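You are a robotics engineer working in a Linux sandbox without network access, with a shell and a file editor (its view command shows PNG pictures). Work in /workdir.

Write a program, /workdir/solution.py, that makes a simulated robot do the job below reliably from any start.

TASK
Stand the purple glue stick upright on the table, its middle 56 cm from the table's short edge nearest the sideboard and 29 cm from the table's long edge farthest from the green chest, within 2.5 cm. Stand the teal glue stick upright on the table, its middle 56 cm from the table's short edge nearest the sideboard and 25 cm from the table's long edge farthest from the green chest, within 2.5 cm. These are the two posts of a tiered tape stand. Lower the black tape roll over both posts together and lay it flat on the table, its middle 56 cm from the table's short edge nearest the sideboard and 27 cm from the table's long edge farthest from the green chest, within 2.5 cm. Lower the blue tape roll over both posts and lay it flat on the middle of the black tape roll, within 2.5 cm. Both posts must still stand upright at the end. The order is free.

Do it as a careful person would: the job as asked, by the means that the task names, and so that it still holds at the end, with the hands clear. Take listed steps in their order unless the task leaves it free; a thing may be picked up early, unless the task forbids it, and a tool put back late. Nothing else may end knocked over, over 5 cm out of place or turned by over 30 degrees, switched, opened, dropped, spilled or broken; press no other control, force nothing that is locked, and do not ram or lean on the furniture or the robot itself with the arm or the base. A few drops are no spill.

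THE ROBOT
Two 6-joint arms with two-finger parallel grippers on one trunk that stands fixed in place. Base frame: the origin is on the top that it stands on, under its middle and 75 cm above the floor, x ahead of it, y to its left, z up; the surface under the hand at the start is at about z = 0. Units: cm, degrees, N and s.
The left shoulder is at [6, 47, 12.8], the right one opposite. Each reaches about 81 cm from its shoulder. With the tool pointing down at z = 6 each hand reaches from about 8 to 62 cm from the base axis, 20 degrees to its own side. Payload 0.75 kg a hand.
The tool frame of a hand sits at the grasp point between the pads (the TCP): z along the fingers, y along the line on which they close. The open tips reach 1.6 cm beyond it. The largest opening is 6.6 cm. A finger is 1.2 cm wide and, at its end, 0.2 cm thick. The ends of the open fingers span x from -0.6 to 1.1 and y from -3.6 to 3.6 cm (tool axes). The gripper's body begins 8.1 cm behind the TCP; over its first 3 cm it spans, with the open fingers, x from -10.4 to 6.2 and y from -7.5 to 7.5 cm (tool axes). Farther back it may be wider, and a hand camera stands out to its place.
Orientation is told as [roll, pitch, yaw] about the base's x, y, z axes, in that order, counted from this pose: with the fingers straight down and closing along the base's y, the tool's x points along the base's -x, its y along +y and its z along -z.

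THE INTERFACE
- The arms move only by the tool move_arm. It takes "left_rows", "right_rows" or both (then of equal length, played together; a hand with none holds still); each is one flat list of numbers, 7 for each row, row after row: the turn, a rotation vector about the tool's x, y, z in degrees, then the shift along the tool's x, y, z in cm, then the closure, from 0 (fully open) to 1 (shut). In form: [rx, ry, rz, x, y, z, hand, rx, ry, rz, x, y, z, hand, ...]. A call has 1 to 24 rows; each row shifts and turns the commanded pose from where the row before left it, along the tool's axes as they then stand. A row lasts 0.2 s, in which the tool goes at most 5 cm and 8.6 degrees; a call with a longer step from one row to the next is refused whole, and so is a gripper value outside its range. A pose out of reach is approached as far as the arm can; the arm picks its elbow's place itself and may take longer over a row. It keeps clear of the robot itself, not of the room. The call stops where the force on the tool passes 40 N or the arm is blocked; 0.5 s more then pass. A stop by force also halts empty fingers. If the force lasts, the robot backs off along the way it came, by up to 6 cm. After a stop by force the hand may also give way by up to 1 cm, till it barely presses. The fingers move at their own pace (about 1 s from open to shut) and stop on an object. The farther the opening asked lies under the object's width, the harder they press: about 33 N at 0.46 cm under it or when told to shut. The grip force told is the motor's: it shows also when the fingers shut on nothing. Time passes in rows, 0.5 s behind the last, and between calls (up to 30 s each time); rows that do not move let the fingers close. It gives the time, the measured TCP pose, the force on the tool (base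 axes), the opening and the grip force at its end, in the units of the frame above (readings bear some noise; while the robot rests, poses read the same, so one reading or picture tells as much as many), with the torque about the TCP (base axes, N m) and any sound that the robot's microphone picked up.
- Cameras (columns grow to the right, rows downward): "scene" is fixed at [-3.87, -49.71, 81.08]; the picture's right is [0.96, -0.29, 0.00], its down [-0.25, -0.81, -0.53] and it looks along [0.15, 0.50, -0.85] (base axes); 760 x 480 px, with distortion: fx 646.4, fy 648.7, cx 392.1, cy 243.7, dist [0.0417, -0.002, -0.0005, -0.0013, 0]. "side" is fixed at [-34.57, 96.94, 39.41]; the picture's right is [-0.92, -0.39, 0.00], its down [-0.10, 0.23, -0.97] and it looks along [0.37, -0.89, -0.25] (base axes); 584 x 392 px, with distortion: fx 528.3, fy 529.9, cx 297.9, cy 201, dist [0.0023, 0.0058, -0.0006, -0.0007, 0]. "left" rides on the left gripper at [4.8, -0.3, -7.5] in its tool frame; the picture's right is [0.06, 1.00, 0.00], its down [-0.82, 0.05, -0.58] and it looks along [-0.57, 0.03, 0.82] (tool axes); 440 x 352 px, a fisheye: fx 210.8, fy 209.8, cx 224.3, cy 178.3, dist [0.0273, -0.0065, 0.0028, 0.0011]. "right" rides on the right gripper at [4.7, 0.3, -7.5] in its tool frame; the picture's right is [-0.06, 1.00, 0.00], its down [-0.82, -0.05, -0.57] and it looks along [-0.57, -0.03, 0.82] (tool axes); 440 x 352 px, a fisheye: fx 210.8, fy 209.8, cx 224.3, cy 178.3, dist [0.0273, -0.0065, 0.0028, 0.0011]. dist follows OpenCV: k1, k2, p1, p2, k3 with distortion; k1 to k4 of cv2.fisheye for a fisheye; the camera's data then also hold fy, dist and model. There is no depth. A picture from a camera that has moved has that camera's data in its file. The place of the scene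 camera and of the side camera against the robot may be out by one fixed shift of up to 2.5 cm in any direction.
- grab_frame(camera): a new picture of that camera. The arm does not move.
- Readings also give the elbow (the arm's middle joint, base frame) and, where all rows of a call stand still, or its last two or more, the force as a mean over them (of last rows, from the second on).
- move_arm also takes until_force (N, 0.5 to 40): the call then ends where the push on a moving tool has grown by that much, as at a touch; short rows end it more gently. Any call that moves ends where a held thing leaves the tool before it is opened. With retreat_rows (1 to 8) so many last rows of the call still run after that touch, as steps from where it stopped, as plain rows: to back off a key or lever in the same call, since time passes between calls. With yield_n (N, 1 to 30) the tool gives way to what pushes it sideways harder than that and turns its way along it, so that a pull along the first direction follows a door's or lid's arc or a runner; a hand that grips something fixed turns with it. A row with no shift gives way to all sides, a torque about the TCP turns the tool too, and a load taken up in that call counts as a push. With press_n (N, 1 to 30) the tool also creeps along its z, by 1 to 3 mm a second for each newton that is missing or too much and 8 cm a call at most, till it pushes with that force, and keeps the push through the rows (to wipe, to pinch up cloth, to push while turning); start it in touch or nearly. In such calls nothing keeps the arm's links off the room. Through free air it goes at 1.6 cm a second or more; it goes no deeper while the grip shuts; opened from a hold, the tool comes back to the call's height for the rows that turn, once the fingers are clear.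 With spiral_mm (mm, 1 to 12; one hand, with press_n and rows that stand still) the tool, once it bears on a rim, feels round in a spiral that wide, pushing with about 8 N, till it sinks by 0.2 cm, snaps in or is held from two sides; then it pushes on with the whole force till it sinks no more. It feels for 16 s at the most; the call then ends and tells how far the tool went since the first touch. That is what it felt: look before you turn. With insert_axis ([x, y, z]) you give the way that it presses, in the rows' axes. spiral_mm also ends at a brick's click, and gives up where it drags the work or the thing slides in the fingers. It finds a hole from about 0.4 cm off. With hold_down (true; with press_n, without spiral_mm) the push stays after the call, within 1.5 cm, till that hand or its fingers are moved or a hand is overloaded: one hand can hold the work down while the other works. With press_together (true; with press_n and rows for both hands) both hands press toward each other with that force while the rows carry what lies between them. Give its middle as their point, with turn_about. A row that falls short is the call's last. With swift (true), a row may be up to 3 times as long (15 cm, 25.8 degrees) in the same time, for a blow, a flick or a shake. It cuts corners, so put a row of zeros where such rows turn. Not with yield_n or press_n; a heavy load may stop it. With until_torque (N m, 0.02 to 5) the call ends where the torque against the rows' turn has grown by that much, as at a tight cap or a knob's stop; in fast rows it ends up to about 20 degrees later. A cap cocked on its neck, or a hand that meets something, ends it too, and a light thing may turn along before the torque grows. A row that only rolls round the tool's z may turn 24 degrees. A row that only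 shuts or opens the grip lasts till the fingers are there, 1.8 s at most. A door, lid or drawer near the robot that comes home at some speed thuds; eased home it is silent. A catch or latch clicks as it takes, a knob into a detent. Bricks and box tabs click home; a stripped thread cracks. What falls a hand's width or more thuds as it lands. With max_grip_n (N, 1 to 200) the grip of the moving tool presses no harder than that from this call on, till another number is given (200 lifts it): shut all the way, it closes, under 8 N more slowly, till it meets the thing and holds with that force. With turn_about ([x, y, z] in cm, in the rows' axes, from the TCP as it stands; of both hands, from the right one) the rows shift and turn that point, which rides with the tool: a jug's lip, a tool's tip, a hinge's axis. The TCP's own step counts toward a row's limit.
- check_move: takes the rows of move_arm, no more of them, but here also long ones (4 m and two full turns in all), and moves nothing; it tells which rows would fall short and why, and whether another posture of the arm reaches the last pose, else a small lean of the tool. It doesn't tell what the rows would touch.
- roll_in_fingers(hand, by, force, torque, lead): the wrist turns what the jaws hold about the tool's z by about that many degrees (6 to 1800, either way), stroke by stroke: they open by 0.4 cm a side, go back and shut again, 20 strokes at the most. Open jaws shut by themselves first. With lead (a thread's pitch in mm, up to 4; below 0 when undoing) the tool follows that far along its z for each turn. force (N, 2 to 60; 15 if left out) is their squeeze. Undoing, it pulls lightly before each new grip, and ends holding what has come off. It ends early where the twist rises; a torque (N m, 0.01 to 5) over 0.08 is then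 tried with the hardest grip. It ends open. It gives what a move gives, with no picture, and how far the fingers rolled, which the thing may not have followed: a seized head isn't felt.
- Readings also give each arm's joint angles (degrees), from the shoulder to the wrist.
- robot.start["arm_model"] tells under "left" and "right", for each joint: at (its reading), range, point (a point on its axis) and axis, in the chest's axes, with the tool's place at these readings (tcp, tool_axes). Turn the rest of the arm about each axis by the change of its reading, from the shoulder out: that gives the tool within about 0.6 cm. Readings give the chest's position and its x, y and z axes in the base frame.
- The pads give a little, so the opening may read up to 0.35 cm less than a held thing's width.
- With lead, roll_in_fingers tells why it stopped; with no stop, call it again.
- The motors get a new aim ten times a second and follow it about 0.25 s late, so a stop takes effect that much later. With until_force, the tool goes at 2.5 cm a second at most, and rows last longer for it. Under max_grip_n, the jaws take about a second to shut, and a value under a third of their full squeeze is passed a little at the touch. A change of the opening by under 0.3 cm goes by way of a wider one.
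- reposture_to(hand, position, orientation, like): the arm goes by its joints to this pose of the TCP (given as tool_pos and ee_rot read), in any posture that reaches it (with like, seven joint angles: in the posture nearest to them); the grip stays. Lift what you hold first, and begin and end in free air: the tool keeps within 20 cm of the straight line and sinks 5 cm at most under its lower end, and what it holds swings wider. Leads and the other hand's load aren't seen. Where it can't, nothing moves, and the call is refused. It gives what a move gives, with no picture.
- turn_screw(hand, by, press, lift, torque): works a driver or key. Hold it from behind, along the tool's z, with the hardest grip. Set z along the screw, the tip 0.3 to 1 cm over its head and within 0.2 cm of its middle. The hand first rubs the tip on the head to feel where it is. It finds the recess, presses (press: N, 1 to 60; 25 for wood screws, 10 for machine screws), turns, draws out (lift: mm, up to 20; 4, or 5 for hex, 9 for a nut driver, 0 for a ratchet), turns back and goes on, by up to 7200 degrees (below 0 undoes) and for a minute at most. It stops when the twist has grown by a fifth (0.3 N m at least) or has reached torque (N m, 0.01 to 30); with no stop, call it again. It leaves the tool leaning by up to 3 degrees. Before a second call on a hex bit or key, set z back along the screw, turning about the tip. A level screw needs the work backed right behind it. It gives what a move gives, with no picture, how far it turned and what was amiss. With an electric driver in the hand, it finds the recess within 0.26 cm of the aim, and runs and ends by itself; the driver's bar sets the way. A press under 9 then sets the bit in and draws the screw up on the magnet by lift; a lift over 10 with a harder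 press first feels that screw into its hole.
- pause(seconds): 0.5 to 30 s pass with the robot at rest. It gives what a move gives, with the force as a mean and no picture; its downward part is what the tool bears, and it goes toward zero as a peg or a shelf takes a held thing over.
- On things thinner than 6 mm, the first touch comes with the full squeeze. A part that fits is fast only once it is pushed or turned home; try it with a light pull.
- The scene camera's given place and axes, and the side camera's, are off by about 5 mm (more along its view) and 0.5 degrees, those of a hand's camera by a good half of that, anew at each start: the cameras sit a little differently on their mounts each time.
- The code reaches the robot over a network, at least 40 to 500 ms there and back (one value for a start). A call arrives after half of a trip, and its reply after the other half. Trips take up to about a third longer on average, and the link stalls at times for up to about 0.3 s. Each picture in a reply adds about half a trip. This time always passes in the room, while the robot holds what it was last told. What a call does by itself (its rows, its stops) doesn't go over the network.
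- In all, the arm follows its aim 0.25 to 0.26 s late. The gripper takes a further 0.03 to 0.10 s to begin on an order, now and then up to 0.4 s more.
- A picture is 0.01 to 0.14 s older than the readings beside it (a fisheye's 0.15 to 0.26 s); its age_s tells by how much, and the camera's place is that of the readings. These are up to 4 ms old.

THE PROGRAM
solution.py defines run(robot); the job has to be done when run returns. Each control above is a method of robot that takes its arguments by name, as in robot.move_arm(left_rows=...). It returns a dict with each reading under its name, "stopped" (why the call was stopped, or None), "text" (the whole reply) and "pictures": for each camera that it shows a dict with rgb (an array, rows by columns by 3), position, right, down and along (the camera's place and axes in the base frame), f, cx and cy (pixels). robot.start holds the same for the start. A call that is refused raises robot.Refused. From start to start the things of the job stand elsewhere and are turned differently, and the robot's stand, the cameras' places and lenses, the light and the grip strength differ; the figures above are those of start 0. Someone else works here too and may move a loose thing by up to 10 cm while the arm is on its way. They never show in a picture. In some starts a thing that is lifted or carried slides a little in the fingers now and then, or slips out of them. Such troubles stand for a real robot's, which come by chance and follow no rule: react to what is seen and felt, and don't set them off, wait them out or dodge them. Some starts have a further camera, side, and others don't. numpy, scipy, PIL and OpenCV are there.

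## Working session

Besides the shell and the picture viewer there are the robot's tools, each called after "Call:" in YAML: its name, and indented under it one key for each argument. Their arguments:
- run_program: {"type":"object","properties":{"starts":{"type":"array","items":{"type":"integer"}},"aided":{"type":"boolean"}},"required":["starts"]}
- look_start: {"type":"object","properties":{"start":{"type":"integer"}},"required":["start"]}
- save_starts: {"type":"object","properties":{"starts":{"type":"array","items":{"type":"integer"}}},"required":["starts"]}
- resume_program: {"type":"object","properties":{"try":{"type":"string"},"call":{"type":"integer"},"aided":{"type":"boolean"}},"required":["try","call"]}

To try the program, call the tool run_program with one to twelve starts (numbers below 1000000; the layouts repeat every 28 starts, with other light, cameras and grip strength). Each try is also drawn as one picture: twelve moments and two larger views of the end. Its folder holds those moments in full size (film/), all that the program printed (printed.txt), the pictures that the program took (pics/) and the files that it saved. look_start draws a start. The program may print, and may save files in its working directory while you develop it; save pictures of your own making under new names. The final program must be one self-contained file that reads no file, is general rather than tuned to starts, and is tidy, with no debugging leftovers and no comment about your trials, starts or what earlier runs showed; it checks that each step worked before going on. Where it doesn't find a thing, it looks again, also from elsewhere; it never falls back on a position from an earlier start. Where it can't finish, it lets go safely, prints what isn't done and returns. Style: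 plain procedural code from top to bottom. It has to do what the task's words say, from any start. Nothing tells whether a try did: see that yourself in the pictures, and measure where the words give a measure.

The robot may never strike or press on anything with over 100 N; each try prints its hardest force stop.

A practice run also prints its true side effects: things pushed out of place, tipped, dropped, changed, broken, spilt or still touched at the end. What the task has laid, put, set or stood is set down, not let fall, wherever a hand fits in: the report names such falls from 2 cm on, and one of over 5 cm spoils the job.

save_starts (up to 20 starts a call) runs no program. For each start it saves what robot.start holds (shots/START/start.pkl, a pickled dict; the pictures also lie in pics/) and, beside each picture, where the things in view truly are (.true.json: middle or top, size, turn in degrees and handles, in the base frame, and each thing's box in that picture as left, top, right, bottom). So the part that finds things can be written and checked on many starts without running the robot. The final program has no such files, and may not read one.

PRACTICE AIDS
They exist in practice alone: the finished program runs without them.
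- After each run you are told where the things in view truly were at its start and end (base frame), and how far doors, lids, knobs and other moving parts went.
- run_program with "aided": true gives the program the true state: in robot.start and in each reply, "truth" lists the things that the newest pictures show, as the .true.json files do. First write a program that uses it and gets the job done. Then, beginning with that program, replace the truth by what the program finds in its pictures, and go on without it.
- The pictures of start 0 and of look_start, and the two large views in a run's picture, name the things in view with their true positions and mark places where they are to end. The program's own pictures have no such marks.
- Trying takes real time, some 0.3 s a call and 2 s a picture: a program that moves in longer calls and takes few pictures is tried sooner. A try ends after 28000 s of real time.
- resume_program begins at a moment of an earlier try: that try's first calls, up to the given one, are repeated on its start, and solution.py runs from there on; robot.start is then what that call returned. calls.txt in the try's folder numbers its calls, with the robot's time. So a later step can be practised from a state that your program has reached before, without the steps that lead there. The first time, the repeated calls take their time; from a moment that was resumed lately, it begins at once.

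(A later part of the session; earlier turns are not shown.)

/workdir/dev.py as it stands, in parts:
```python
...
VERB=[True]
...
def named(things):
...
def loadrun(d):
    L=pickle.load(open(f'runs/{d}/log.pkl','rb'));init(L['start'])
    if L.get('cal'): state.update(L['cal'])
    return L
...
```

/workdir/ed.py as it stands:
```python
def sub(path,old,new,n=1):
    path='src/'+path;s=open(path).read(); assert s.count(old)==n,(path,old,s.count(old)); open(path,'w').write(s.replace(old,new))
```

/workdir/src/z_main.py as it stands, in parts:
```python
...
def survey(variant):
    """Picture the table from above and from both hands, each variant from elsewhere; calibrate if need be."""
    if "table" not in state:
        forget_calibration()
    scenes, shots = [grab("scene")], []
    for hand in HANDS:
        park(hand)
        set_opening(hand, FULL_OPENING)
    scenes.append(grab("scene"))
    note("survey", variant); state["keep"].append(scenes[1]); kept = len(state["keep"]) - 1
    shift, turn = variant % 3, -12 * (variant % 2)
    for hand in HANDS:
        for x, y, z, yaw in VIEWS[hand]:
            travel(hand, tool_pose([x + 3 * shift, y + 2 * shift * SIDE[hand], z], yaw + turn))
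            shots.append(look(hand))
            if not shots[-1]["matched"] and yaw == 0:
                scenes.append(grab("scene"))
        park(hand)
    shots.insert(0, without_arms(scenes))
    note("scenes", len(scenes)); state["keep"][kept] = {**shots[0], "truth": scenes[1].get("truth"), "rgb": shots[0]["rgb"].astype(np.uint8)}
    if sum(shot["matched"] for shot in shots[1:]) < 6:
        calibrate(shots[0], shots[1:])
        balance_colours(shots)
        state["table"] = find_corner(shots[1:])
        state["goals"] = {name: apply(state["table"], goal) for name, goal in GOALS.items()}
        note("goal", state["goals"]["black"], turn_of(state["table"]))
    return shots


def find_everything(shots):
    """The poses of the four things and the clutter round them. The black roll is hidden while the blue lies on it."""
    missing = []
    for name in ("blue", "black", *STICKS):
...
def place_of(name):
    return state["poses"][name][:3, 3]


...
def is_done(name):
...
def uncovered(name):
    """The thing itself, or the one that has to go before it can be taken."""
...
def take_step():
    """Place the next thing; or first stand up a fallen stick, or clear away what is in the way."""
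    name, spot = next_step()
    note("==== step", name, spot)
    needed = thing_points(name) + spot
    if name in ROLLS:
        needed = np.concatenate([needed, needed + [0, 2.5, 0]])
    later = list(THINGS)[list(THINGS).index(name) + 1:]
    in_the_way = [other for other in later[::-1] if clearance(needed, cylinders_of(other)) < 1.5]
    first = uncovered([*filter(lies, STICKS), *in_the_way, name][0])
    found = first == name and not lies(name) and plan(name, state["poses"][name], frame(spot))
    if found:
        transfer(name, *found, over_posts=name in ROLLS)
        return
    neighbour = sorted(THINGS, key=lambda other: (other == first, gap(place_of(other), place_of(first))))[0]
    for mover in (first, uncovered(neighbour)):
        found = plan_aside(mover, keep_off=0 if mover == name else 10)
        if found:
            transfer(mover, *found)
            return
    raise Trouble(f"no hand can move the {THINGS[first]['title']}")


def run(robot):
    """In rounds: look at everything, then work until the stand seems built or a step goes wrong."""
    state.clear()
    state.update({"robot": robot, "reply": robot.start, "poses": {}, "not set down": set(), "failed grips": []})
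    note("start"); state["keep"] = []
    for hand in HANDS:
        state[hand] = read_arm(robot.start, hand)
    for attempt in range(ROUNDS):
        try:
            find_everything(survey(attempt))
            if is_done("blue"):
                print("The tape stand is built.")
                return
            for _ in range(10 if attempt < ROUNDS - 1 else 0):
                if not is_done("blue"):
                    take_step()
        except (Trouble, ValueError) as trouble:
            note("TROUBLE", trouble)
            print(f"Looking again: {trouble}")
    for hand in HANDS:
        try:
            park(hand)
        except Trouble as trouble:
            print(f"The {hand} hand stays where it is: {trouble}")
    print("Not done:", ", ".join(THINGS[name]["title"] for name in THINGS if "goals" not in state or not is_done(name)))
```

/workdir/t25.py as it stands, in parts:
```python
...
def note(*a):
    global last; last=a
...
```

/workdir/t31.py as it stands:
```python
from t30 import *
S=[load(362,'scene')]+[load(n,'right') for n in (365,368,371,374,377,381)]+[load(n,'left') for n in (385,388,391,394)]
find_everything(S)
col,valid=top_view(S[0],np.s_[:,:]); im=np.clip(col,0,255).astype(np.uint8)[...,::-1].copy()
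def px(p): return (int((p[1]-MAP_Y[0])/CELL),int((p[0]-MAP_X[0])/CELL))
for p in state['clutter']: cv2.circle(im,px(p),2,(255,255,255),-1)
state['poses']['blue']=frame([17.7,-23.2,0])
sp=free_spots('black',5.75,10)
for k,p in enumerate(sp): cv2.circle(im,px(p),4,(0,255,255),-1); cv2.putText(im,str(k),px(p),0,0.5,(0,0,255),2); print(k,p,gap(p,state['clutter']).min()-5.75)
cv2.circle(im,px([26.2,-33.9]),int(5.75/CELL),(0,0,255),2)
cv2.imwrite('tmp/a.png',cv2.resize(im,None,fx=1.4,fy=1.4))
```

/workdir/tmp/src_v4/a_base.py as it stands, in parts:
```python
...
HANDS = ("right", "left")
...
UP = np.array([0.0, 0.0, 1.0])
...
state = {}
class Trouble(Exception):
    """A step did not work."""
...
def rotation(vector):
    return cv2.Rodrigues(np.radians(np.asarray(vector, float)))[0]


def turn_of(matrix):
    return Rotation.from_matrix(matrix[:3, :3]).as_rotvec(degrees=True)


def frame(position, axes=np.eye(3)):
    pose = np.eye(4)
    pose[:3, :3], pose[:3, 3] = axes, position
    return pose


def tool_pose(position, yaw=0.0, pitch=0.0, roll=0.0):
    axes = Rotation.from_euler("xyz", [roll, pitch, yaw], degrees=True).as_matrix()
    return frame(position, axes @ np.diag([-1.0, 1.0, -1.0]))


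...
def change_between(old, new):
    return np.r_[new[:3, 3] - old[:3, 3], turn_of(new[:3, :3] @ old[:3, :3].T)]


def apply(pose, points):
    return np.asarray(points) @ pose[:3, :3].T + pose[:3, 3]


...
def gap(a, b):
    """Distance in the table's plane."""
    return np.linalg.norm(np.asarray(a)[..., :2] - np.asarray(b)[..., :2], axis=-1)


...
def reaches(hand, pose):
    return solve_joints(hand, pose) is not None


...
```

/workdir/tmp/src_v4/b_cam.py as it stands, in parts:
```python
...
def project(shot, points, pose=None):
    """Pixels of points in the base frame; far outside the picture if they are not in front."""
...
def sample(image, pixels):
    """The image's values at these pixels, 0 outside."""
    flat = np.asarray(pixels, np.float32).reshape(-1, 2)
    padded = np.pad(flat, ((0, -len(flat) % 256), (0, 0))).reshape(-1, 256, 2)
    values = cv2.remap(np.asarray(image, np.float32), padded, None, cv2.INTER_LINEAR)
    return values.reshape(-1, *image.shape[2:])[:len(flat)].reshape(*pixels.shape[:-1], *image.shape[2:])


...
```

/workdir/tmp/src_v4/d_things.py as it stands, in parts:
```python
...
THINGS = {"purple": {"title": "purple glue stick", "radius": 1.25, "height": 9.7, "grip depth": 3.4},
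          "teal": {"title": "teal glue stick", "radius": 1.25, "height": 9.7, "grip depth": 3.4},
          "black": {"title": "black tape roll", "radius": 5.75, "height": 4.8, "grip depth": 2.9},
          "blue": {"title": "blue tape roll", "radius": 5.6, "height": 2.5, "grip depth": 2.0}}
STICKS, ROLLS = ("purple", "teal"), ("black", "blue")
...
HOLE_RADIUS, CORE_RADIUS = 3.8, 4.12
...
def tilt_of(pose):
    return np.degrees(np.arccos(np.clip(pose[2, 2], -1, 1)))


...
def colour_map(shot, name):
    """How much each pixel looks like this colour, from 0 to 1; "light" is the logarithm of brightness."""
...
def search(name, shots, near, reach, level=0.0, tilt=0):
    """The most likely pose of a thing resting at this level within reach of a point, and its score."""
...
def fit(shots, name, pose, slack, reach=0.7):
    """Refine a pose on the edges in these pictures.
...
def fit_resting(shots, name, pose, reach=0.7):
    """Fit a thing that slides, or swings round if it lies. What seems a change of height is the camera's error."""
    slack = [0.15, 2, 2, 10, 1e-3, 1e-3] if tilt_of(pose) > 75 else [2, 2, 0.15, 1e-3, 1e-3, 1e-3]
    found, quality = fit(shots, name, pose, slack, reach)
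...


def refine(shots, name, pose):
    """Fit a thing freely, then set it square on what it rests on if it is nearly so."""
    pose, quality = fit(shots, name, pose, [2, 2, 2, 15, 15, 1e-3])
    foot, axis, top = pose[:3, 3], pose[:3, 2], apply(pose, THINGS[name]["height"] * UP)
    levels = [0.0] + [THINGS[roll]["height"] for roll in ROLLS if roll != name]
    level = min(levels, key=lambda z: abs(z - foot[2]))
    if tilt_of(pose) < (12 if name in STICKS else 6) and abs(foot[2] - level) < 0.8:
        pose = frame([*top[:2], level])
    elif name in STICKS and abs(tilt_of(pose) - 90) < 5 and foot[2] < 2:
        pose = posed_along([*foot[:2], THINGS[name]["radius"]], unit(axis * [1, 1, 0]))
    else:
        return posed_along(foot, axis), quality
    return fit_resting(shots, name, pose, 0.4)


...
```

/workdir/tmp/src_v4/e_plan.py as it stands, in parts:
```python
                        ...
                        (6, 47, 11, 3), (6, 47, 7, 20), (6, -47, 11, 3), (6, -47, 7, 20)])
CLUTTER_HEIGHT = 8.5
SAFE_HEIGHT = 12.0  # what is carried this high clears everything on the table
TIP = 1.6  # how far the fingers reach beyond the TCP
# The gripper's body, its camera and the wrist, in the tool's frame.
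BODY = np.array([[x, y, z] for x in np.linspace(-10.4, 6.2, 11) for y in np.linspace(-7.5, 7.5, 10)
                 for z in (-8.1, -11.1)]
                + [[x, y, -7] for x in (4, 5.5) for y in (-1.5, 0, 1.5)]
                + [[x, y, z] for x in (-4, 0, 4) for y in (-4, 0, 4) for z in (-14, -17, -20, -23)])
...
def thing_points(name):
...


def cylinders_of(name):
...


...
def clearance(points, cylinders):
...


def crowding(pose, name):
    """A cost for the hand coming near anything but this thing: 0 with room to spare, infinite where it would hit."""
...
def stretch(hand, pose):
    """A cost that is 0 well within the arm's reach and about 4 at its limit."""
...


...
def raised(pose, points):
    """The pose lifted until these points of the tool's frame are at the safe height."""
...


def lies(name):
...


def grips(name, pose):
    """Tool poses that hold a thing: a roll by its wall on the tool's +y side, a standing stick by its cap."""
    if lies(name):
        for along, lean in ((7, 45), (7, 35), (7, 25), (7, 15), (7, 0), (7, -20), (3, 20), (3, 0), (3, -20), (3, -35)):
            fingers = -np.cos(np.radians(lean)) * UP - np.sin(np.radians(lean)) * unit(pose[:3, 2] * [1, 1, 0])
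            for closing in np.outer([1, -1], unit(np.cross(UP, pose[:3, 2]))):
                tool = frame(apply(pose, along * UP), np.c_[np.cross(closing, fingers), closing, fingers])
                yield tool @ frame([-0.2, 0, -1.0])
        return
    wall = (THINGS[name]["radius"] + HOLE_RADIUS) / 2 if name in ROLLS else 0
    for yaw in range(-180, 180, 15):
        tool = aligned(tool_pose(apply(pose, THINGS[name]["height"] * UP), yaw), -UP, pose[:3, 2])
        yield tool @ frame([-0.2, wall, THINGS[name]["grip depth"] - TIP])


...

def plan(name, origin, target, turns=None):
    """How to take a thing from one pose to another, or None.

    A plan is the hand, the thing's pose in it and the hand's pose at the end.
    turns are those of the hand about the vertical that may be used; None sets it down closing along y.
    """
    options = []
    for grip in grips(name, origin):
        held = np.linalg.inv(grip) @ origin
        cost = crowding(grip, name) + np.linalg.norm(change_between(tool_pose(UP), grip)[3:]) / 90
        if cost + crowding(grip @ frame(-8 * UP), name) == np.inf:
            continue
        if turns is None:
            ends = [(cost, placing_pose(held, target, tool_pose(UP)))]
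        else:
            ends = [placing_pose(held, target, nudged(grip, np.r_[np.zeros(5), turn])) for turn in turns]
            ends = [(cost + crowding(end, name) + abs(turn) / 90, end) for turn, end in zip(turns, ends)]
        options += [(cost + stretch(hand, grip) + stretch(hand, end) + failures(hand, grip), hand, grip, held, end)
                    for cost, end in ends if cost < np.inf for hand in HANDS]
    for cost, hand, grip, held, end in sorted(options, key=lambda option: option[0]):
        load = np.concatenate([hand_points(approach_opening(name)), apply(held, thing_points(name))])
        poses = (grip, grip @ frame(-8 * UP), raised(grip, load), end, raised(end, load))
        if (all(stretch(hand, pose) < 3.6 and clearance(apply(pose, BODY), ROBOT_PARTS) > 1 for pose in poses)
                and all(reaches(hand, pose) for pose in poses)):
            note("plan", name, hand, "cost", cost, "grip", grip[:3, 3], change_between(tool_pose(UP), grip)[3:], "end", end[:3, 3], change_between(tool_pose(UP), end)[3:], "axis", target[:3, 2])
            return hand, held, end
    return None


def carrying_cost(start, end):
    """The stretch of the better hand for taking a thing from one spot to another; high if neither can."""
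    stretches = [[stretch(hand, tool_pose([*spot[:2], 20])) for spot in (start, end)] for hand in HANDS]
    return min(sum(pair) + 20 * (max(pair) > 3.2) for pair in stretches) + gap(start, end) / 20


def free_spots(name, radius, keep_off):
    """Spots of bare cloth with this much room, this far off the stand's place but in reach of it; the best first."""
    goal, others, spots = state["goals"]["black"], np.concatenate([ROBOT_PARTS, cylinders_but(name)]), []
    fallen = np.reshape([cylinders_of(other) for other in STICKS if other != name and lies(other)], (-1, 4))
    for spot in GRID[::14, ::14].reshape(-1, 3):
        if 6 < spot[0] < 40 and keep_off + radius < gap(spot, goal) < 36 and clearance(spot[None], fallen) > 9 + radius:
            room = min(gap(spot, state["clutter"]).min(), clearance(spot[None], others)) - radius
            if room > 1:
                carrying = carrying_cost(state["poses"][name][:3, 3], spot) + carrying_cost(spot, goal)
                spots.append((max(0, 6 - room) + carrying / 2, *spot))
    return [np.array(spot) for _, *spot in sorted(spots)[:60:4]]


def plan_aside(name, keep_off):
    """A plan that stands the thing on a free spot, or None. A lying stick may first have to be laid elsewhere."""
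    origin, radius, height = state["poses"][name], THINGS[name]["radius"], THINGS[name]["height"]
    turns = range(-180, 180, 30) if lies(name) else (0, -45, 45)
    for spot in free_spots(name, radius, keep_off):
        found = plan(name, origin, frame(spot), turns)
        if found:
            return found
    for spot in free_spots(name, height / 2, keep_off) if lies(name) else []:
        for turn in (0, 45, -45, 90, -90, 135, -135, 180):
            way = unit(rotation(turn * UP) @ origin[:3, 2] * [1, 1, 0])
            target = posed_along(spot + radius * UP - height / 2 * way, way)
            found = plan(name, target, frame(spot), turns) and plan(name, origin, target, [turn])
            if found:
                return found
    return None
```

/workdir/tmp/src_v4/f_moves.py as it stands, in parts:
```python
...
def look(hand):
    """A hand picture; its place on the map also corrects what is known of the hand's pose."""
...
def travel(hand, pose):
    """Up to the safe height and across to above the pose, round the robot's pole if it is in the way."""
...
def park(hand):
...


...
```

View /workdir/tmp/a.png

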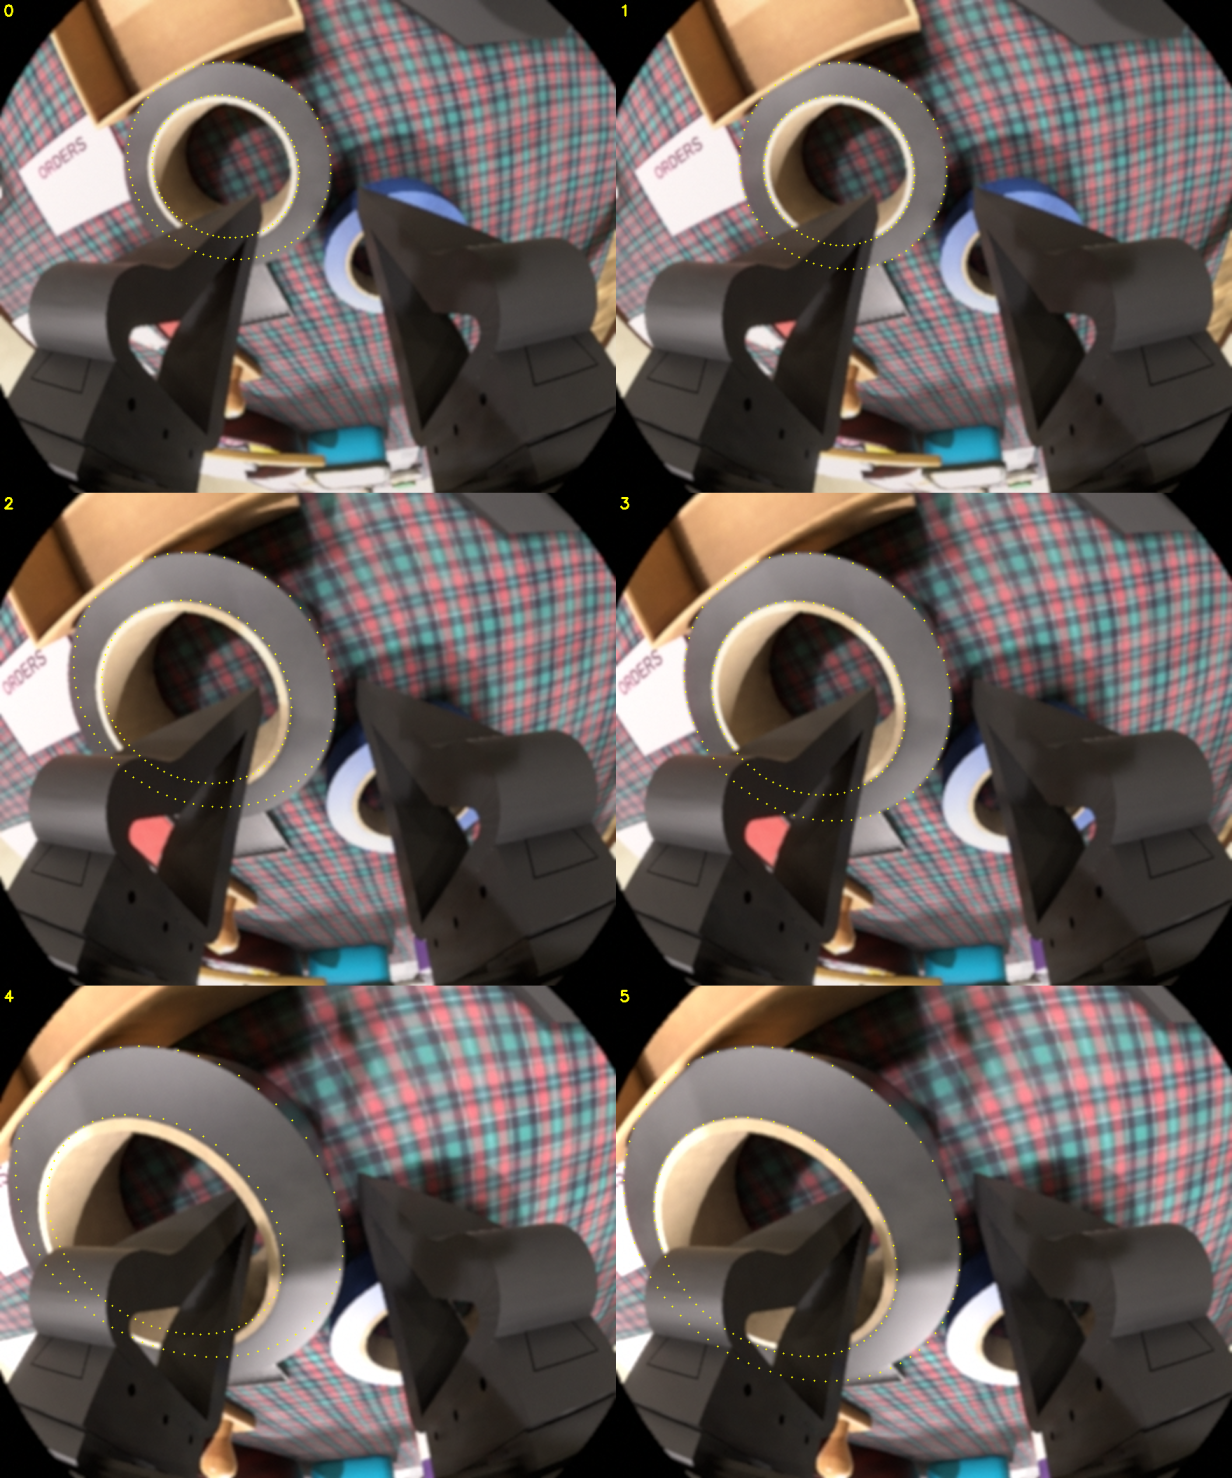

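```bash
cd /workdir && cat > t33.py <<'E'
# free-fit tilt of upright / flat things in all logged surveys
import sys
from dev import *
exec(open('src/z_main.py').read())
VERB[0]=False
for run in sys.argv[1:]:
    L=loadrun(run);K=L['keep']
    for k,s in enumerate(K):
        if s['camera']!='scene' or not s.get('truth'): continue
        n=1
        while k+n<len(K) and n<int(__import__('os').environ.get('N',11)): n+=1
        S=K[k+1:k+n]; T=named(s['truth'])
        if len(T['sticks'])<2 or 'blue' not in T or 'black' not in T: continue
        def P(t,h): return frame(np.array(t['centre'])-[0,0,h/2])
        st=T['sticks']; 
        if max(abs(t['tilt']) for t in st+[T['blue'],T['black']])>1: continue
        sc=[[sum(sample(colour_map(x,'purple'),project(x,np.array([t['centre']])+3*UP))[0] for x in S)] for t in st]
        if sc[1]>sc[0]: st=st[::-1]
        state['poses']={'purple':P(st[0],9.7),'teal':P(st[1],9.7),'black':P(T['black'],4.8),'blue':P(T['blue'],2.5)}
        built=state['poses']['blue'][2,3]>4; out=[]
        for name in THINGS:
            if built and name=='black': continue
            p,q=fit(S,name,state['poses'][name],[2,2,2,15,15,1e-3]); p2,q2=fit_resting(S,name,state['poses'][name],0.4)
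            out.append(f"{name[:3]} t{tilt_of(p):4.1f} z{p[2,3]-state['poses'][name][2,3]:+.1f} q{q:.2f}{q2-q:+.2f}")
        print(run,k,'BUILT' if built else '     ',' | '.join(out),flush=True)
        for x in S: x.pop('colours',None)
E
python3 t33.py $(cd runs; ls -d 015_* 016_* 019_* | while read d; do [ -f $d/log.pkl ] && echo $d; done) 2>&1 | sort -k3,3 -s
```

```text
015_start113 0       pur t 0.9 z-0.1 q0.78+0.01 | tea t 0.9 z-0.0 q0.75-0.00 | bla t 0.3 z+0.0 q0.89-0.00 | blu t 0.1 z+0.0 q0.91+0.00
015_start128 0       pur t 0.2 z-0.1 q0.89+0.00 | tea t 0.4 z-0.1 q0.80-0.00 | bla t 1.1 z+0.1 q0.85+0.02 | blu t 0.6 z+0.0 q0.92-0.01
015_start131 0       pur t 0.8 z-0.1 q0.74+0.00 | tea t 0.9 z-0.1 q0.72-0.01 | bla t 0.5 z+0.0 q0.89+0.01 | blu t 0.8 z+0.0 q0.85-0.01
015_start133 0       pur t 0.2 z-0.1 q0.83+0.00 | tea t 0.7 z-0.0 q0.81-0.00 | bla t 1.1 z+0.0 q0.84+0.02 | blu t 0.1 z-0.0 q0.86-0.00
015_start133 29       pur t 0.4 z-0.1 q0.86-0.00 | tea t 0.5 z-0.1 q0.80+0.00 | bla t 0.5 z+0.0 q0.89-0.00 | blu t 0.3 z-0.0 q0.89-0.00
015_start133 48       pur t 0.3 z-0.1 q0.88-0.01 | tea t 0.5 z-0.1 q0.81-0.02 | bla t 0.7 z+0.0 q0.78+0.02 | blu t 0.2 z-0.0 q0.82-0.00
015_start135 0       pur t 0.2 z-0.0 q0.80-0.00 | tea t 1.0 z+0.1 q0.75-0.00 | bla t 1.4 z+0.1 q0.81+0.01 | blu t 0.4 z+0.0 q0.84+0.00
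015_start136 0       pur t 0.6 z-0.1 q0.79+0.00 | tea t 0.6 z-0.1 q0.78-0.00 | bla t 0.2 z+0.1 q0.84-0.00 | blu t 0.6 z+0.0 q0.88+0.01
015_start136 65       pur t 0.9 z-0.1 q0.80-0.02 | tea t 0.3 z-0.1 q0.76-0.01 | bla t 0.7 z+0.0 q0.83-0.00 | blu t 0.4 z+0.0 q0.85+0.00
015_start137 0       pur t 0.5 z-0.0 q0.88-0.01 | tea t 0.8 z-0.0 q0.73-0.02 | bla t 0.8 z+0.1 q0.87+0.01 | blu t 0.9 z+0.0 q0.67-0.00
015_start137 29       pur t 0.5 z+0.0 q0.87-0.00 | tea t 0.0 z+0.0 q0.87-0.01 | bla t 0.8 z+0.1 q0.87-0.01 | blu t 2.0 z+0.1 q0.75-0.01
015_start138 0       pur t 2.2 z+0.0 q0.78-0.01 | tea t 0.2 z-0.0 q0.78+0.00 | bla t 1.4 z+0.1 q0.88-0.01 | blu t 1.4 z+0.1 q0.72+0.02
016_start133 0       pur t 0.1 z-0.0 q0.80+0.01 | tea t 0.7 z-0.0 q0.80-0.01 | bla t 1.1 z+0.1 q0.84+0.02 | blu t 0.6 z+0.0 q0.85-0.01
016_start140 0       pur t 0.6 z-0.1 q0.73-0.01 | tea t 0.5 z-0.0 q0.86-0.01 | bla t 0.3 z+0.1 q0.86-0.00 | blu t 0.9 z+0.0 q0.88-0.01
016_start140 28       pur t 0.2 z-0.0 q0.82-0.01 | tea t 0.4 z-0.0 q0.84-0.00 | bla t 0.4 z+0.1 q0.85+0.01 | blu t 0.4 z+0.0 q0.91+0.01
016_start141 0       pur t 0.5 z-0.1 q0.78-0.01 | tea t 0.8 z-0.0 q0.77-0.01 | bla t 0.5 z+0.0 q0.91+0.00 | blu t 0.5 z+0.0 q0.90-0.00
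016_start143 0       pur t 0.3 z-0.0 q0.86+0.00 | tea t 0.5 z-0.1 q0.81-0.01 | bla t 0.8 z+0.1 q0.88+0.01 | blu t 0.2 z+0.0 q0.83+0.00
016_start146 0       pur t 0.0 z-0.1 q0.84-0.00 | tea t 0.3 z-0.1 q0.75+0.02 | bla t 2.4 z+0.3 q0.80+0.00 | blu t 0.8 z+0.0 q0.93+0.01
016_start17 0       pur t 0.3 z-0.2 q0.78-0.02 | tea t 0.2 z-0.1 q0.81+0.02 | bla t 0.6 z+0.1 q0.88+0.00 | blu t 0.5 z+0.1 q0.84+0.01
016_start17 32       pur t 0.2 z-0.0 q0.81-0.00 | tea t 0.7 z-0.0 q0.81-0.01 | bla t 0.7 z+0.1 q0.88-0.01 | blu t 0.6 z+0.0 q0.85+0.01
016_start17 57       pur t 0.4 z-0.0 q0.78+0.01 | tea t 4.8 z-0.0 q0.78-0.03 | bla t 0.2 z+0.0 q0.80+0.00 | blu t 0.8 z+0.0 q0.83-0.00
019_start208 0       pur t 0.9 z-0.1 q0.75+0.01 | tea t 0.7 z-0.0 q0.73+0.00 | bla t 1.9 z+0.1 q0.84+0.01 | blu t 0.7 z+0.1 q0.80+0.00
019_start208 39       pur t 1.5 z+0.0 q0.74-0.01 | tea t 0.9 z+0.0 q0.73+0.00 | bla t 0.3 z-0.0 q0.74+0.01 | blu t 0.8 z+0.1 q0.76-0.00
015_start113 47 BUILT pur t 1.9 z-0.1 q0.70-0.02 | tea t 0.7 z-0.1 q0.68+0.02 | blu t 0.1 z-0.0 q0.83+0.00
015_start128 47 BUILT pur t 0.4 z-0.1 q0.76+0.01 | tea t 1.4 z-0.1 q0.73+0.01 | blu t 0.1 z-0.0 q0.69-0.00
015_start131 47 BUILT pur t 1.8 z-0.1 q0.74-0.01 | tea t 0.6 z-0.1 q0.71+0.01 | blu t 0.2 z-0.0 q0.77-0.01
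015_start133 79 BUILT pur t 0.8 z-0.2 q0.77-0.02 | tea t 0.3 z-0.2 q0.75+0.00 | blu t 0.2 z-0.1 q0.81+0.00
015_start135 47 BUILT pur t 0.5 z-0.1 q0.73-0.00 | tea t 0.9 z-0.1 q0.70-0.01 | blu t 0.0 z-0.0 q0.70+0.01
015_start136 86 BUILT pur t 1.2 z-0.1 q0.73-0.00 | tea t 3.0 z-0.1 q0.73+0.00 | blu t 0.4 z-0.0 q0.82-0.01
015_start137 60 BUILT pur t 2.0 z-0.0 q0.65-0.03 | tea t 7.7 z-0.0 q0.77-0.07 | blu t 0.7 z+0.0 q0.72-0.01
015_start138 47 BUILT pur t 0.5 z-0.0 q0.73-0.00 | tea t 0.6 z-0.0 q0.77+0.00 | blu t 0.8 z+0.1 q0.86-0.00
016_start133 47 BUILT pur t 2.4 z-0.1 q0.73-0.01 | tea t 0.6 z-0.1 q0.71+0.02 | blu t 0.1 z-0.0 q0.85+0.00
016_start140 59 BUILT pur t 1.2 z-0.1 q0.71+0.02 | tea t 6.5 z+0.0 q0.67+0.02 | blu t 0.3 z-0.0 q0.77+0.01
016_start141 47 BUILT pur t 1.2 z-0.1 q0.72+0.00 | tea t 0.9 z-0.1 q0.71+0.00 | blu t 0.4 z-0.0 q0.82-0.00
016_start143 47 BUILT pur t 1.7 z-0.1 q0.74-0.02 | tea t 0.3 z-0.0 q0.70+0.01 | blu t 0.1 z+0.0 q0.76+0.00
016_start146 47 BUILT pur t 1.0 z-0.1 q0.76-0.01 | tea t 0.1 z-0.1 q0.75+0.00 | blu t 0.1 z+0.0 q0.78+0.01
016_start17 78 BUILT pur t 1.8 z-0.1 q0.71-0.01 | tea t 0.8 z-0.1 q0.77-0.01 | blu t 0.4 z-0.0 q0.83+0.01
019_start208 61 BUILT pur t 2.0 z-0.1 q0.68-0.01 | tea t 6.1 z+0.1 q0.81-0.00 | blu t 0.2 z-0.0 q0.76+0.00
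```

```bash
cd /workdir && cp -r src tmp/src_v4b && python3 - <<'E'
from ed import sub
sub('d_things.py','(12 if name in STICKS else 6)','(12 if name in STICKS else 3.5)')
sub('z_main.py','''        note("goal", state["goals"]["black"], turn_of(state["table"]))
    return shots
''','''        note("goal", state["goals"]["black"], turn_of(state["table"]))
    for yaw in (0, 90):  # only from close above do the posts show their whole length inside the rolls
        travel("right", tool_pose(state["goals"]["black"] + 16 * UP, yaw))
        shots.append(look("right"))
    park("right")
    return shots
''')
sub('z_main.py','''            find_everything(survey(attempt))
            if is_done("blue"):
                print("The tape stand is built.")
                return
''','''            seemed_built = "goals" in state and is_done("blue")
            find_everything(survey(attempt))
            if is_done("blue"):
                print("The tape stand is built.")
                return
            if seemed_built:
                raise Trouble("the stand doesn't look as it should")
''')
sub('e_plan.py','''def carrying_cost(start, end):
    """The stretch of the better hand for taking a thing from one spot to another; high if neither can."""
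    stretches = [[stretch(hand, tool_pose([*spot[:2], 20])) for spot in (start, end)] for hand in HANDS]
''','''def carrying_cost(name, start, end):
    """The stretch of the better hand for taking a thing from one spot to another; high if neither can."""
    poses = [tool_pose([x, y + grip_radius(name), 20]) for x, y, _ in (start, end)]
    stretches = [[stretch(hand, pose) for pose in poses] for hand in HANDS]
''')
sub('e_plan.py','''    wall = (THINGS[name]["radius"] + HOLE_RADIUS) / 2 if name in ROLLS else 0
''','')
sub('e_plan.py','frame([-0.2, wall, THINGS[name]["grip depth"] - TIP])','frame([-0.2, grip_radius(name), THINGS[name]["grip depth"] - TIP])')
sub('e_plan.py','''def grips(name, pose):''','''def grip_radius(name):
    return (THINGS[name]["radius"] + HOLE_RADIUS) / 2 if name in ROLLS else 0


def grips(name, pose):''')
sub('e_plan.py','''            room = min(gap(spot, state["clutter"]).min(), clearance(spot[None], others)) - radius
''','''            room = min(gap(spot, state["clutter"]).min() - CLUTTER_BORDER, clearance(spot[None], others)) - radius
''')
sub('e_plan.py','carrying_cost(state["poses"][name][:3, 3], spot) + carrying_cost(spot, goal)','carrying_cost(name, state["poses"][name][:3, 3], spot) + carrying_cost(name, spot, goal)')
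sub('e_plan.py','''CLUTTER_HEIGHT = 8.5
''','''CLUTTER_HEIGHT = 8.5
CLUTTER_BORDER = 2.0  # this much of a flat thing's border passes for cloth
''')
E
cat t28.py t29.py; python3 t31.py | tail -15
```

```text
# dry-run of take_step for random displaced things
import sys,re
from dev import *
exec(open('src/z_main.py').read())
VERB[0]=False
L=loadrun(sys.argv[1]); state["failed grips"]=[]; state["not set down"]=set()
N=open(f'runs/{sys.argv[1]}/notes.txt').read()
P0={n:np.array([float(x) for x in re.search(rf'refined {n} \[([^\]]*)\]',N).group(1).split()]) for n in THINGS}
rng=np.random.default_rng(int(sys.argv[2])); steps=[]
def transfer(name,hand,held,end,over_posts=False):
    T=end@held; g=state['poses'][name]@np.linalg.inv(held)
    steps.append(f"{name[:3]}/{hand[0]}"+(f"(c{crowding(g,name):.0f})" if crowding(g,name)>1.5 else '')); state['poses'][name]=posed_along(T[:3,3].round(3),T[:3,2])
n=0
while n<int(sys.argv[3]):
    state['poses']={k:frame(p) for k,p in P0.items()}
    for k in THINGS:
        state['poses'][k]=frame(P0[k]+heading(rng.uniform(0,360))*rng.uniform(0,12))
    ok=True
    for k in THINGS:
        P=apply(state['poses'][k],thing_points(k))*[1,1,0]
        if clearance(P,np.r_[cylinders_but(k),ROBOT_PARTS])<0.5 or gap(P[:,None],state['clutter']).min()<1 or P[:,0].min()<-9: ok=False
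    if not ok: continue
    n+=1; steps.clear(); t0=time.time(); start={k:place_of(k)[:2].round(0) for k in THINGS}
    try:
        for _ in range(14):
            if not is_done('blue'): take_step()
    except Trouble as e: steps.append(str(e))
    print('OK ' if is_done('blue') else 'BAD',len(steps),*steps,f'{time.time()-t0:.0f}s',start if len(steps)>6 or not is_done('blue') else '',flush=True)
# dry-run of take_step with a lying stick
import sys,re
from dev import *
exec(open('src/z_main.py').read())
VERB[0]=False
L=loadrun(sys.argv[1]); state["failed grips"]=[]; state["not set down"]=set()
N=open(f'runs/{sys.argv[1]}/notes.txt').read()
P0={n:np.array([float(x) for x in re.search(rf'refined {n} \[([^\]]*)\]',N).group(1).split()]) for n in THINGS}
rng=np.random.default_rng(int(sys.argv[2])); steps=[]
def transfer(name,hand,held,end,over_posts=False):
    T=end@held; g=state['poses'][name]@np.linalg.inv(held)
    steps.append(f"{name[:3]}/{hand[0]}"+(f"(c{crowding(g,name):.0f})" if crowding(g,name)>1.5 else '')); state['poses'][name]=posed_along(T[:3,3].round(3),T[:3,2])
n=0
while n<int(sys.argv[3]):
    state['poses']={k:frame(p) for k,p in P0.items()}
    k=rng.choice(STICKS)
    if k=='teal': state['poses']['purple']=frame(state['goals']['black']+[1.5,-.5,0])
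    way=heading(rng.uniform(0,360)); mid=np.r_[rng.uniform(8,32),rng.uniform(-25,15),1.25]
    state['poses'][k]=posed_along(mid-4.85*way,way); P=apply(state['poses'][k],thing_points(k))*[1,1,0]
    if clearance(P,np.r_[cylinders_but(k),ROBOT_PARTS])<0.2 or gap(P[:,None],state['clutter']).min()<1: continue
    n+=1; steps.clear(); t0=time.time()
    try:
        for _ in range(14):
            if not is_done('blue'): take_step()
    except Trouble as e: steps.append(str(e))
    print('OK ' if is_done('blue') else 'BAD',k,mid[:2].round(0),round(np.degrees(np.arctan2(way[1],way[0]))),len(steps),*steps,f'{time.time()-t0:.0f}s',flush=True)
394 left 96 [-0.03 -0.05  0.12 -0.13  0.04 -0.02]
  refined blue [17.4  -5.25  4.8 ] [-0. -0.  1.] 0.7413441955193483
  refined purple [18.78 -6.38  0.  ] [ 0. -0.  1.] 0.688135593220339
  refined teal [15.73 -6.09  0.  ] [ 0. -0.  1.] 0.632258064516129
0 [11.6 14.6  0. ] 8.674978336205774
1 [ 9.5 20.9  0. ] 8.302046114356362
2 [11.6 12.5  0. ] 7.27497600765556
3 [13.7 18.8  0. ] 7.149999999999878
4 [11.6 10.4  0. ] 5.899892703368824
5 [ 9.5 12.5  0. ] 5.705129855222232
6 [13.7 23.   0. ] 5.748260738042008
7 [ 7.4 14.6  0. ] 4.983126291998991
8 [ 7.4 12.5  0. ] 4.222462083156737
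9 [11.6 25.1  0. ] 4.168165152890298
10 [32.6 -2.2  0. ] 3.169641248391393
```

```bash
cd /workdir; nproc; for r in 019_start208 016_start133 016_start140; do timeout 170 python3 t28.py $r 1 15 > tmp/t28_$r.txt; echo $r $(grep -c ^OK tmp/t28_$r.txt) ok; awk '{print $2}' tmp/t28_$r.txt | tr '\n' ' '; grep BAD tmp/t28_$r.txt | cut -c1-300; done
```

```text
2
019_start208 15 ok
4 5 5 4 5 5 4 4 4 4 4 4 4 4 4 016_start133 9 ok
5 5 6 4 14 5 5 4 5 5 BAD 14 tea/r tea/r tea/r tea/r tea/r tea/r tea/r tea/r tea/r tea/r tea/r tea/r tea/r tea/r 101s {'purple': array([37., -1.]), 'teal': array([16.,  1.]), 'black': array([ 15., -20.]), 'blue': array([ 5., 16.])}
016_start140 14 ok
14 4 5 5 4 4 4 4 5 5 4 4 4 4 5 BAD 14 pur/r blu/l blu/l blu/l blu/l blu/l blu/l blu/l blu/l blu/l blu/l blu/l blu/l blu/l 18s {'purple': array([ 29., -15.]), 'teal': array([7., 6.]), 'black': array([ 14., -27.]), 'blue': array([13., 16.])}
```

```bash
cd /workdir && for r in 019_start208 016_start141; do timeout 270 python3 t29.py $r 1 14 > tmp/t29_$r.txt; echo $r; cut -c1-150 tmp/t29_$r.txt; done
```

```text
019_start208
OK  teal [18.  8.] 112 5 tea/l tea/l tea/r bla/r blu/l 8s
OK  purple [16.  7.] -166 6 pur/l pur/l(c17) pur/r tea/r bla/r blu/l 7s
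OK  purple [11. -9.] 163 6 pur/r(c4) pur/r pur/r tea/r bla/r blu/l 9s
OK  purple [14.  5.] 73 5 pur/l(c6) pur/r tea/r bla/r blu/l 2s
OK  purple [ 21. -14.] -99 5 pur/r pur/r tea/r bla/r blu/l 1s
OK  teal [ 20. -20.] -11 5 tea/r tea/r(c5) tea/r bla/r blu/l 8s
OK  purple [28. -5.] 94 7 tea/r pur/r pur/l pur/r tea/r bla/r blu/l 35s
OK  teal [ 27. -17.] -114 4 tea/r(c2) tea/r bla/r blu/l 1s
BAD teal [ 13. -22.] -71 1 no hand can move the black tape roll 0s
OK  purple [29. -6.] -50 7 tea/r pur/r pur/r(c2) pur/r tea/r bla/r blu/l 7s
BAD teal [8. 1.] 99 14 pur/r pur/r pur/r pur/r pur/r pur/r pur/r pur/r pur/r pur/r pur/r pur/r pur/r pur/r 177s
OK  purple [ 15. -16.] -59 5 pur/r pur/r tea/r bla/r blu/l 1s
OK  teal [29. -8.] 174 7 tea/r pur/r tea/r pur/r tea/r bla/r blu/l 11s
OK  purple [29.  1.] -62 5 pur/r pur/r tea/r bla/r blu/l 1s
016_start141
OK  purple [11. -9.] 163 7 bla/r pur/r(c3) pur/r pur/r tea/r bla/r blu/l 7s
BAD purple [ 21. -14.] -99 1 no hand can move the black tape roll 0s
OK  purple [27. -0.] -136 5 pur/r pur/r tea/r bla/r blu/l 1s
OK  purple [28. -5.] 94 6 pur/r pur/r pur/r tea/r bla/r blu/l 8s
OK  teal [ 27. -17.] -114 4 tea/r(c2) tea/r bla/r blu/l 2s
OK  purple [29. -6.] -50 6 pur/r pur/l(c5) pur/r tea/r bla/r blu/l 10s
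OK  teal [29. -8.] 174 5 tea/r tea/r(c3) tea/r bla/r blu/l 6s
OK  purple [29.  1.] -62 5 pur/r pur/r tea/r bla/r blu/l 1s
OK  teal [ 26. -17.] 88 5 tea/r(c2) tea/l(c4) tea/r bla/r blu/l 6s
OK  purple [11.  0.] 152 7 tea/l pur/l(c8) pur/r pur/r tea/r bla/r blu/l 36s
OK  teal [24. -8.] -99 5 tea/l(c2) tea/r tea/r bla/r blu/l 15s
OK  purple [23.  7.] -48 7 tea/r pur/l pur/r pur/r tea/r bla/r blu/l 6s
OK  teal [ 25. -20.] -85 4 tea/r(c3) tea/r bla/r blu/l 2s
OK  purple [18.  2.] 135 7 tea/r blu/l pur/l(c14) pur/r tea/r bla/r blu/l 2s
```

```bash
cd /workdir && cat > t34.py <<'E'
import sys,re
from dev import *
exec(open('src/z_main.py').read())
VERB[0]=False
def case(run,P,name):
    L=loadrun(run); state["failed grips"]=[]; state["not set down"]=set()
    N=open(f'runs/{run}/notes.txt').read()
    print({n:re.search(rf'refined {n} \[([^\]]*)\]',N).group(1) for n in THINGS}, state['goals']['black'])
    state['poses']={k:frame([*p,0]) for k,p in P.items()}
    print('clutter gap',gap(state['clutter'],place_of(name)).min())
    for g in grips(name,state['poses'][name]):
        c=crowding(g,name)+crowding(g@frame(-8*UP),name)
        if c<np.inf: print(change_between(tool_pose(UP),g)[3:].round(),round(c,1),[(round(stretch(h,raised(g,apply(np.linalg.inv(g)@state['poses'][name],thing_points(name)))),1),reaches(h,g)) for h in HANDS])
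    print(free_spots(name,1.25,0))
case('016_start133',{'purple':(37,-1),'teal':(16,1),'black':(15,-20),'blue':(5,16)},'purple')
case('016_start140',{'purple':(18.5,-11),'teal':(7,6),'black':(14,-27),'blue':(13,16)},'teal')
E
python3 t34.py | cut -c1-250; grep -h "truth" runs/01[0-69]_*/notes.txt 2>/dev/null | head -0; python3 - <<'E'
import glob,re,numpy as np
# how things were displaced by 'someone' in the logs
for f in sorted(glob.glob('/workdir/runs/0*/notes.txt')):
    N=open(f).read().split('\n')
    for i,l in enumerate(N):
        if 'TROUBLE' in l and "isn't where" in l:
            t=[x for x in N[max(0,i-8):i] if 'truth' in x]
            print(f.split('/')[-2],l.split('TROUBLE')[1][:28],t[-1].split('truth')[1][:70] if t else '')
E
```

```text
{'purple': '27.34 -6.54  0.  ', 'teal': '21.47  1.81  0.  ', 'black': '  4.43 -22.32   0.  ', 'blue': ' 3.7  14.96  0.  '} [16.49 -5.87  0.  ]
clutter gap 7.528612089890512
[  -0.   -0. -180.] 0 [(np.float64(5.4), True), (np.float64(6.9), True)]
[  -0.   -0. -165.] 0 [(np.float64(5.4), True), (np.float64(7.0), True)]
[  -0.   -0. -150.] 0 [(np.float64(5.3), True), (np.float64(7.0), True)]
[  -0.   -0. -135.] 0 [(np.float64(5.3), True), (np.float64(7.1), True)]
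[  -0.   -0. -120.] 0 [(np.float64(5.3), False), (np.float64(7.1), True)]
[  -0.   -0. -105.] 0 [(np.float64(5.3), True), (np.float64(7.1), True)]
[  0.   0. -90.] 0 [(np.float64(5.4), True), (np.float64(7.2), True)]
[  0.   0. -75.] 0 [(np.float64(5.4), True), (np.float64(7.2), True)]
[  0.   0. -60.] 0 [(np.float64(5.4), True), (np.float64(7.2), True)]
[  0.   0. -45.] 0 [(np.float64(5.5), True), (np.float64(7.2), True)]
[  0.   0. -30.] 0 [(np.float64(5.5), True), (np.float64(7.2), True)]
[  0.   0. -15.] 0 [(np.float64(5.6), True), (np.float64(7.2), True)]
[0. 0. 0.] 0 [(np.float64(5.6), True), (np.float64(7.1), True)]
[ 0.  0. 15.] 0 [(np.float64(5.6), True), (np.float64(7.1), True)]
[ 0.  0. 30.] 0 [(np.float64(5.6), True), (np.float64(7.0), True)]
[ 0.  0. 45.] 0 [(np.float64(5.7), True), (np.float64(7.0), True)]
[ 0.  0. 60.] 0 [(np.float64(5.7), True), (np.float64(6.9), True)]
[ 0.  0. 75.] 0 [(np.float64(5.7), True), (np.float64(6.9), True)]
[ 0.  0. 90.] 0 [(np.float64(5.6), True), (np.float64(6.9), True)]
[  0.   0. 105.] 0 [(np.float64(5.6), True), (np.float64(6.8), True)]
[  0.   0. 120.] 0 [(np.float64(5.6), True), (np.float64(6.8), False)]
[  0.   0. 135.] 0 [(np.float64(5.5), True), (np.float64(6.8), True)]
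[  0.   0. 150.] 0 [(np.float64(5.5), True), (np.float64(6.9), True)]
[  0.   0. 165.] 0 [(np.float64(5.4), True), (np.float64(6.9), True)]
[array([22.1, -8.5,  0. ]), array([ 26.3, -10.6,   0. ]), array([26.3, -6.4,  0. ]), array([ 28.4, -10.6,   0. ]), array([28.4, -4.3,  0. ]), array([ 22.1, -10.6,   0. ]), array([30.5, -4.3,  0. ]), array([ 26.3, -12.7,   0. ]), array([24.2, -0.1,  0
{'purple': ' 27.09 -10.57   0.  ', 'teal': '17.29  2.34  0.  ', 'black': ' 12.27 -27.43   0.  ', 'blue': ' 2.61 17.79  0.  '} [16.77 -6.2   0.  ]
clutter gap 3.405877273182096
[ 0.  0. 30.] 33.9 [(np.float64(3.7), True), (0.0, True)]
[ 0.  0. 45.] 34.3 [(np.float64(3.7), True), (0.0, True)]
[array([20. , -2.2,  0. ]), array([24.2, -0.1,  0. ]), array([15.8, -4.3,  0. ]), array([17.9, -0.1,  0. ]), array([13.7, -2.2,  0. ]), array([24.2, -2.2,  0. ]), array([26.3, -8.5,  0. ]), array([28.4, -6.4,  0. ]), array([26.3, -2.2,  0. ]), array(
008_start0  the teal glue stick isn't w  ('d', 13.9, 14.7, 2.4, 0)
008_start14  the black tape roll isn't w 
008_start14  the purple glue stick isn't 
008_start14  the blue tape roll isn't wh  ('m', 7.6, 14.1, 1.3, 0)
008_start14  the purple glue stick isn't 
008_start3  the blue tape roll isn't wh  ('m', 7.3, 11.6, 1.3, 0)
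008_start3  the teal glue stick isn't w  ('d', 32.5, -2.1, 2.4, 0)
008_start3  the blue tape roll isn't wh 
008_start3  the teal glue stick isn't w  ('d', 32.7, -2.0, 2.4, 0)
008_start9  the teal glue stick isn't w 
008_start9  the black tape roll isn't w  ('d', 11.7, -28.0, 2.4, 0)
008_start9  the teal glue stick isn't w 
008_start9  the teal glue stick isn't w 
008_start9  the teal glue stick isn't w 
008_start9  the teal glue stick isn't w 
009_start7  the black tape roll isn't w  ('d', 10.8, -13.8, 2.4, 0)
009_start8  the black tape roll isn't w  ('d', 6.6, -25.0, 2.4, 0)
009_start8  the teal glue stick isn't w 
010_start22  the blue tape roll isn't wh  ('m', 9.2, 19.1, 1.3, 0)
010_start27  the purple glue stick isn't 
010_start5  the blue tape roll isn't wh  ('m', 8.7, 9.8, 1.3, 0)
010_start8  the black tape roll isn't w  ('d', 5.0, -14.5, 2.4, 0)
011_start10  the blue tape roll isn't wh  ('m', 6.8, 13.3, 1.3, 0)
012_start12  the purple glue stick isn't  ('g', 20.6, -27.0, 1.3, 90)
012_start12  the purple glue stick isn't  ('g', 18.8, -29.7, 4.9, 0)
012_start12  the teal glue stick isn't w  ('g', 34.6, -3.9, 1.3, 90)
012_start12  the teal glue stick isn't w  ('g', 26.8, -2.6, 1.3, 90)
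014_start17  the black tape roll isn't w  ('d', 22.9, -4.7, 2.4, 0)
014_start18  the black tape roll isn't w  ('d', -1.7, -14.3, 2.4, 0)
014_start18  the purple glue stick isn't 
015_start133  the black tape roll isn't w  ('d', 9.2, -17.0, 2.4, 0)
015_start137  the black tape roll isn't w  ('d', 17.9, -20.4, 2.4, 0)
016_start140  the black tape roll isn't w  ('d', 18.2, -28.7, 2.4, 0)
019_start208  the blue tape roll isn't wh  ('m', 15.2, 15.5, 1.3, 0)
```

```bash
cd /workdir && python3 - <<'E'
from ed import sub
sub('e_plan.py','''def grips(name, pose):
    """Tool poses that hold a thing: a roll by its wall on the tool's +y side, a standing stick by its cap."""
''','''def grips(name, pose, pitch):
    """Tool poses that hold a thing: a roll by its wall on the tool's +y side, a standing stick by its cap."""
''')
sub('e_plan.py','''        yield tool @ frame([-0.2, grip_radius(name), THINGS[name]["grip depth"] - TIP])''',
'''        yield tool @ frame([-0.2, grip_radius(name), THINGS[name]["grip depth"] - TIP], rotation([0, pitch, 0]))''')
sub('e_plan.py','def plan(name, origin, target, turns=None):','def plan(name, origin, target, turns=None, pitch=0):')
sub('e_plan.py','''None sets it down closing along y.
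''','''None sets it down closing along y.
    pitch is how far the hand leans from the axis of a standing thing.
''')
sub('e_plan.py','for grip in grips(name, origin):','for grip in grips(name, origin, pitch):')
sub('e_plan.py','''    for spot in free_spots(name, radius, keep_off):
        found = plan(name, origin, frame(spot), turns)
        if found:
            return found
''','''    for pitch in (0, 25, -25) if name in STICKS and not lies(name) else [0]:
        for spot in free_spots(name, radius, keep_off):
            found = plan(name, origin, frame(spot), turns, pitch)
            if found:
                return found
''')
sub('z_main.py','''    neighbour = sorted(THINGS, key=lambda other: (other == first, gap(place_of(other), place_of(first))))[0]
    for mover in (first, uncovered(neighbour)):
''','''    points = apply(state["poses"][first], thing_points(first))
    near = [uncovered(other) for other in THINGS if other != first and clearance(points, cylinders_of(other)) < 8]
    for mover in [first] + near * lies(first):
''')
E
python3 - <<'E'
import sys
sys.path.insert(0,'/workdir')
import os; os.chdir('/workdir')
from dev import *
for p in (25,-25):
    g=tool_pose([0,0,0])@frame([0,0,0],rotation([0,p,0])); print(p,g[:3,2],'body low',apply(g,BODY)[:,2].min()+7.9)
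E
for r in 016_start133 016_start140; do timeout 270 python3 t28.py $r 1 15 > tmp/t28_$r.txt; echo $r $(grep -c ^OK tmp/t28_$r.txt) ok; cut -c1-200 tmp/t28_$r.txt | grep -v "^OK  4"; done
```

```text
25 [-0.42  0.   -0.91] body low 10.84586315289359
-25 [ 0.42  0.   -0.91] body low 11.919754069682703
016_start133 0 ok
016_start140 0 okTraceback (most recent call last):
  File "/workdir/t28.py", line 26, in <module>
    if not is_done('blue'): take_step()
                            ~~~~~~~~~^^
  File "<string>", line 143, in take_step
TypeError: can't multiply sequence by non-int of type 'numpy.bool'
Traceback (most recent call last):
  File "/workdir/t28.py", line 26, in <module>
    if not is_done('blue'): take_step()
                            ~~~~~~~~~^^
  File "<string>", line 143, in take_step
TypeError: can't multiply sequence by non-int of type 'numpy.bool'
```

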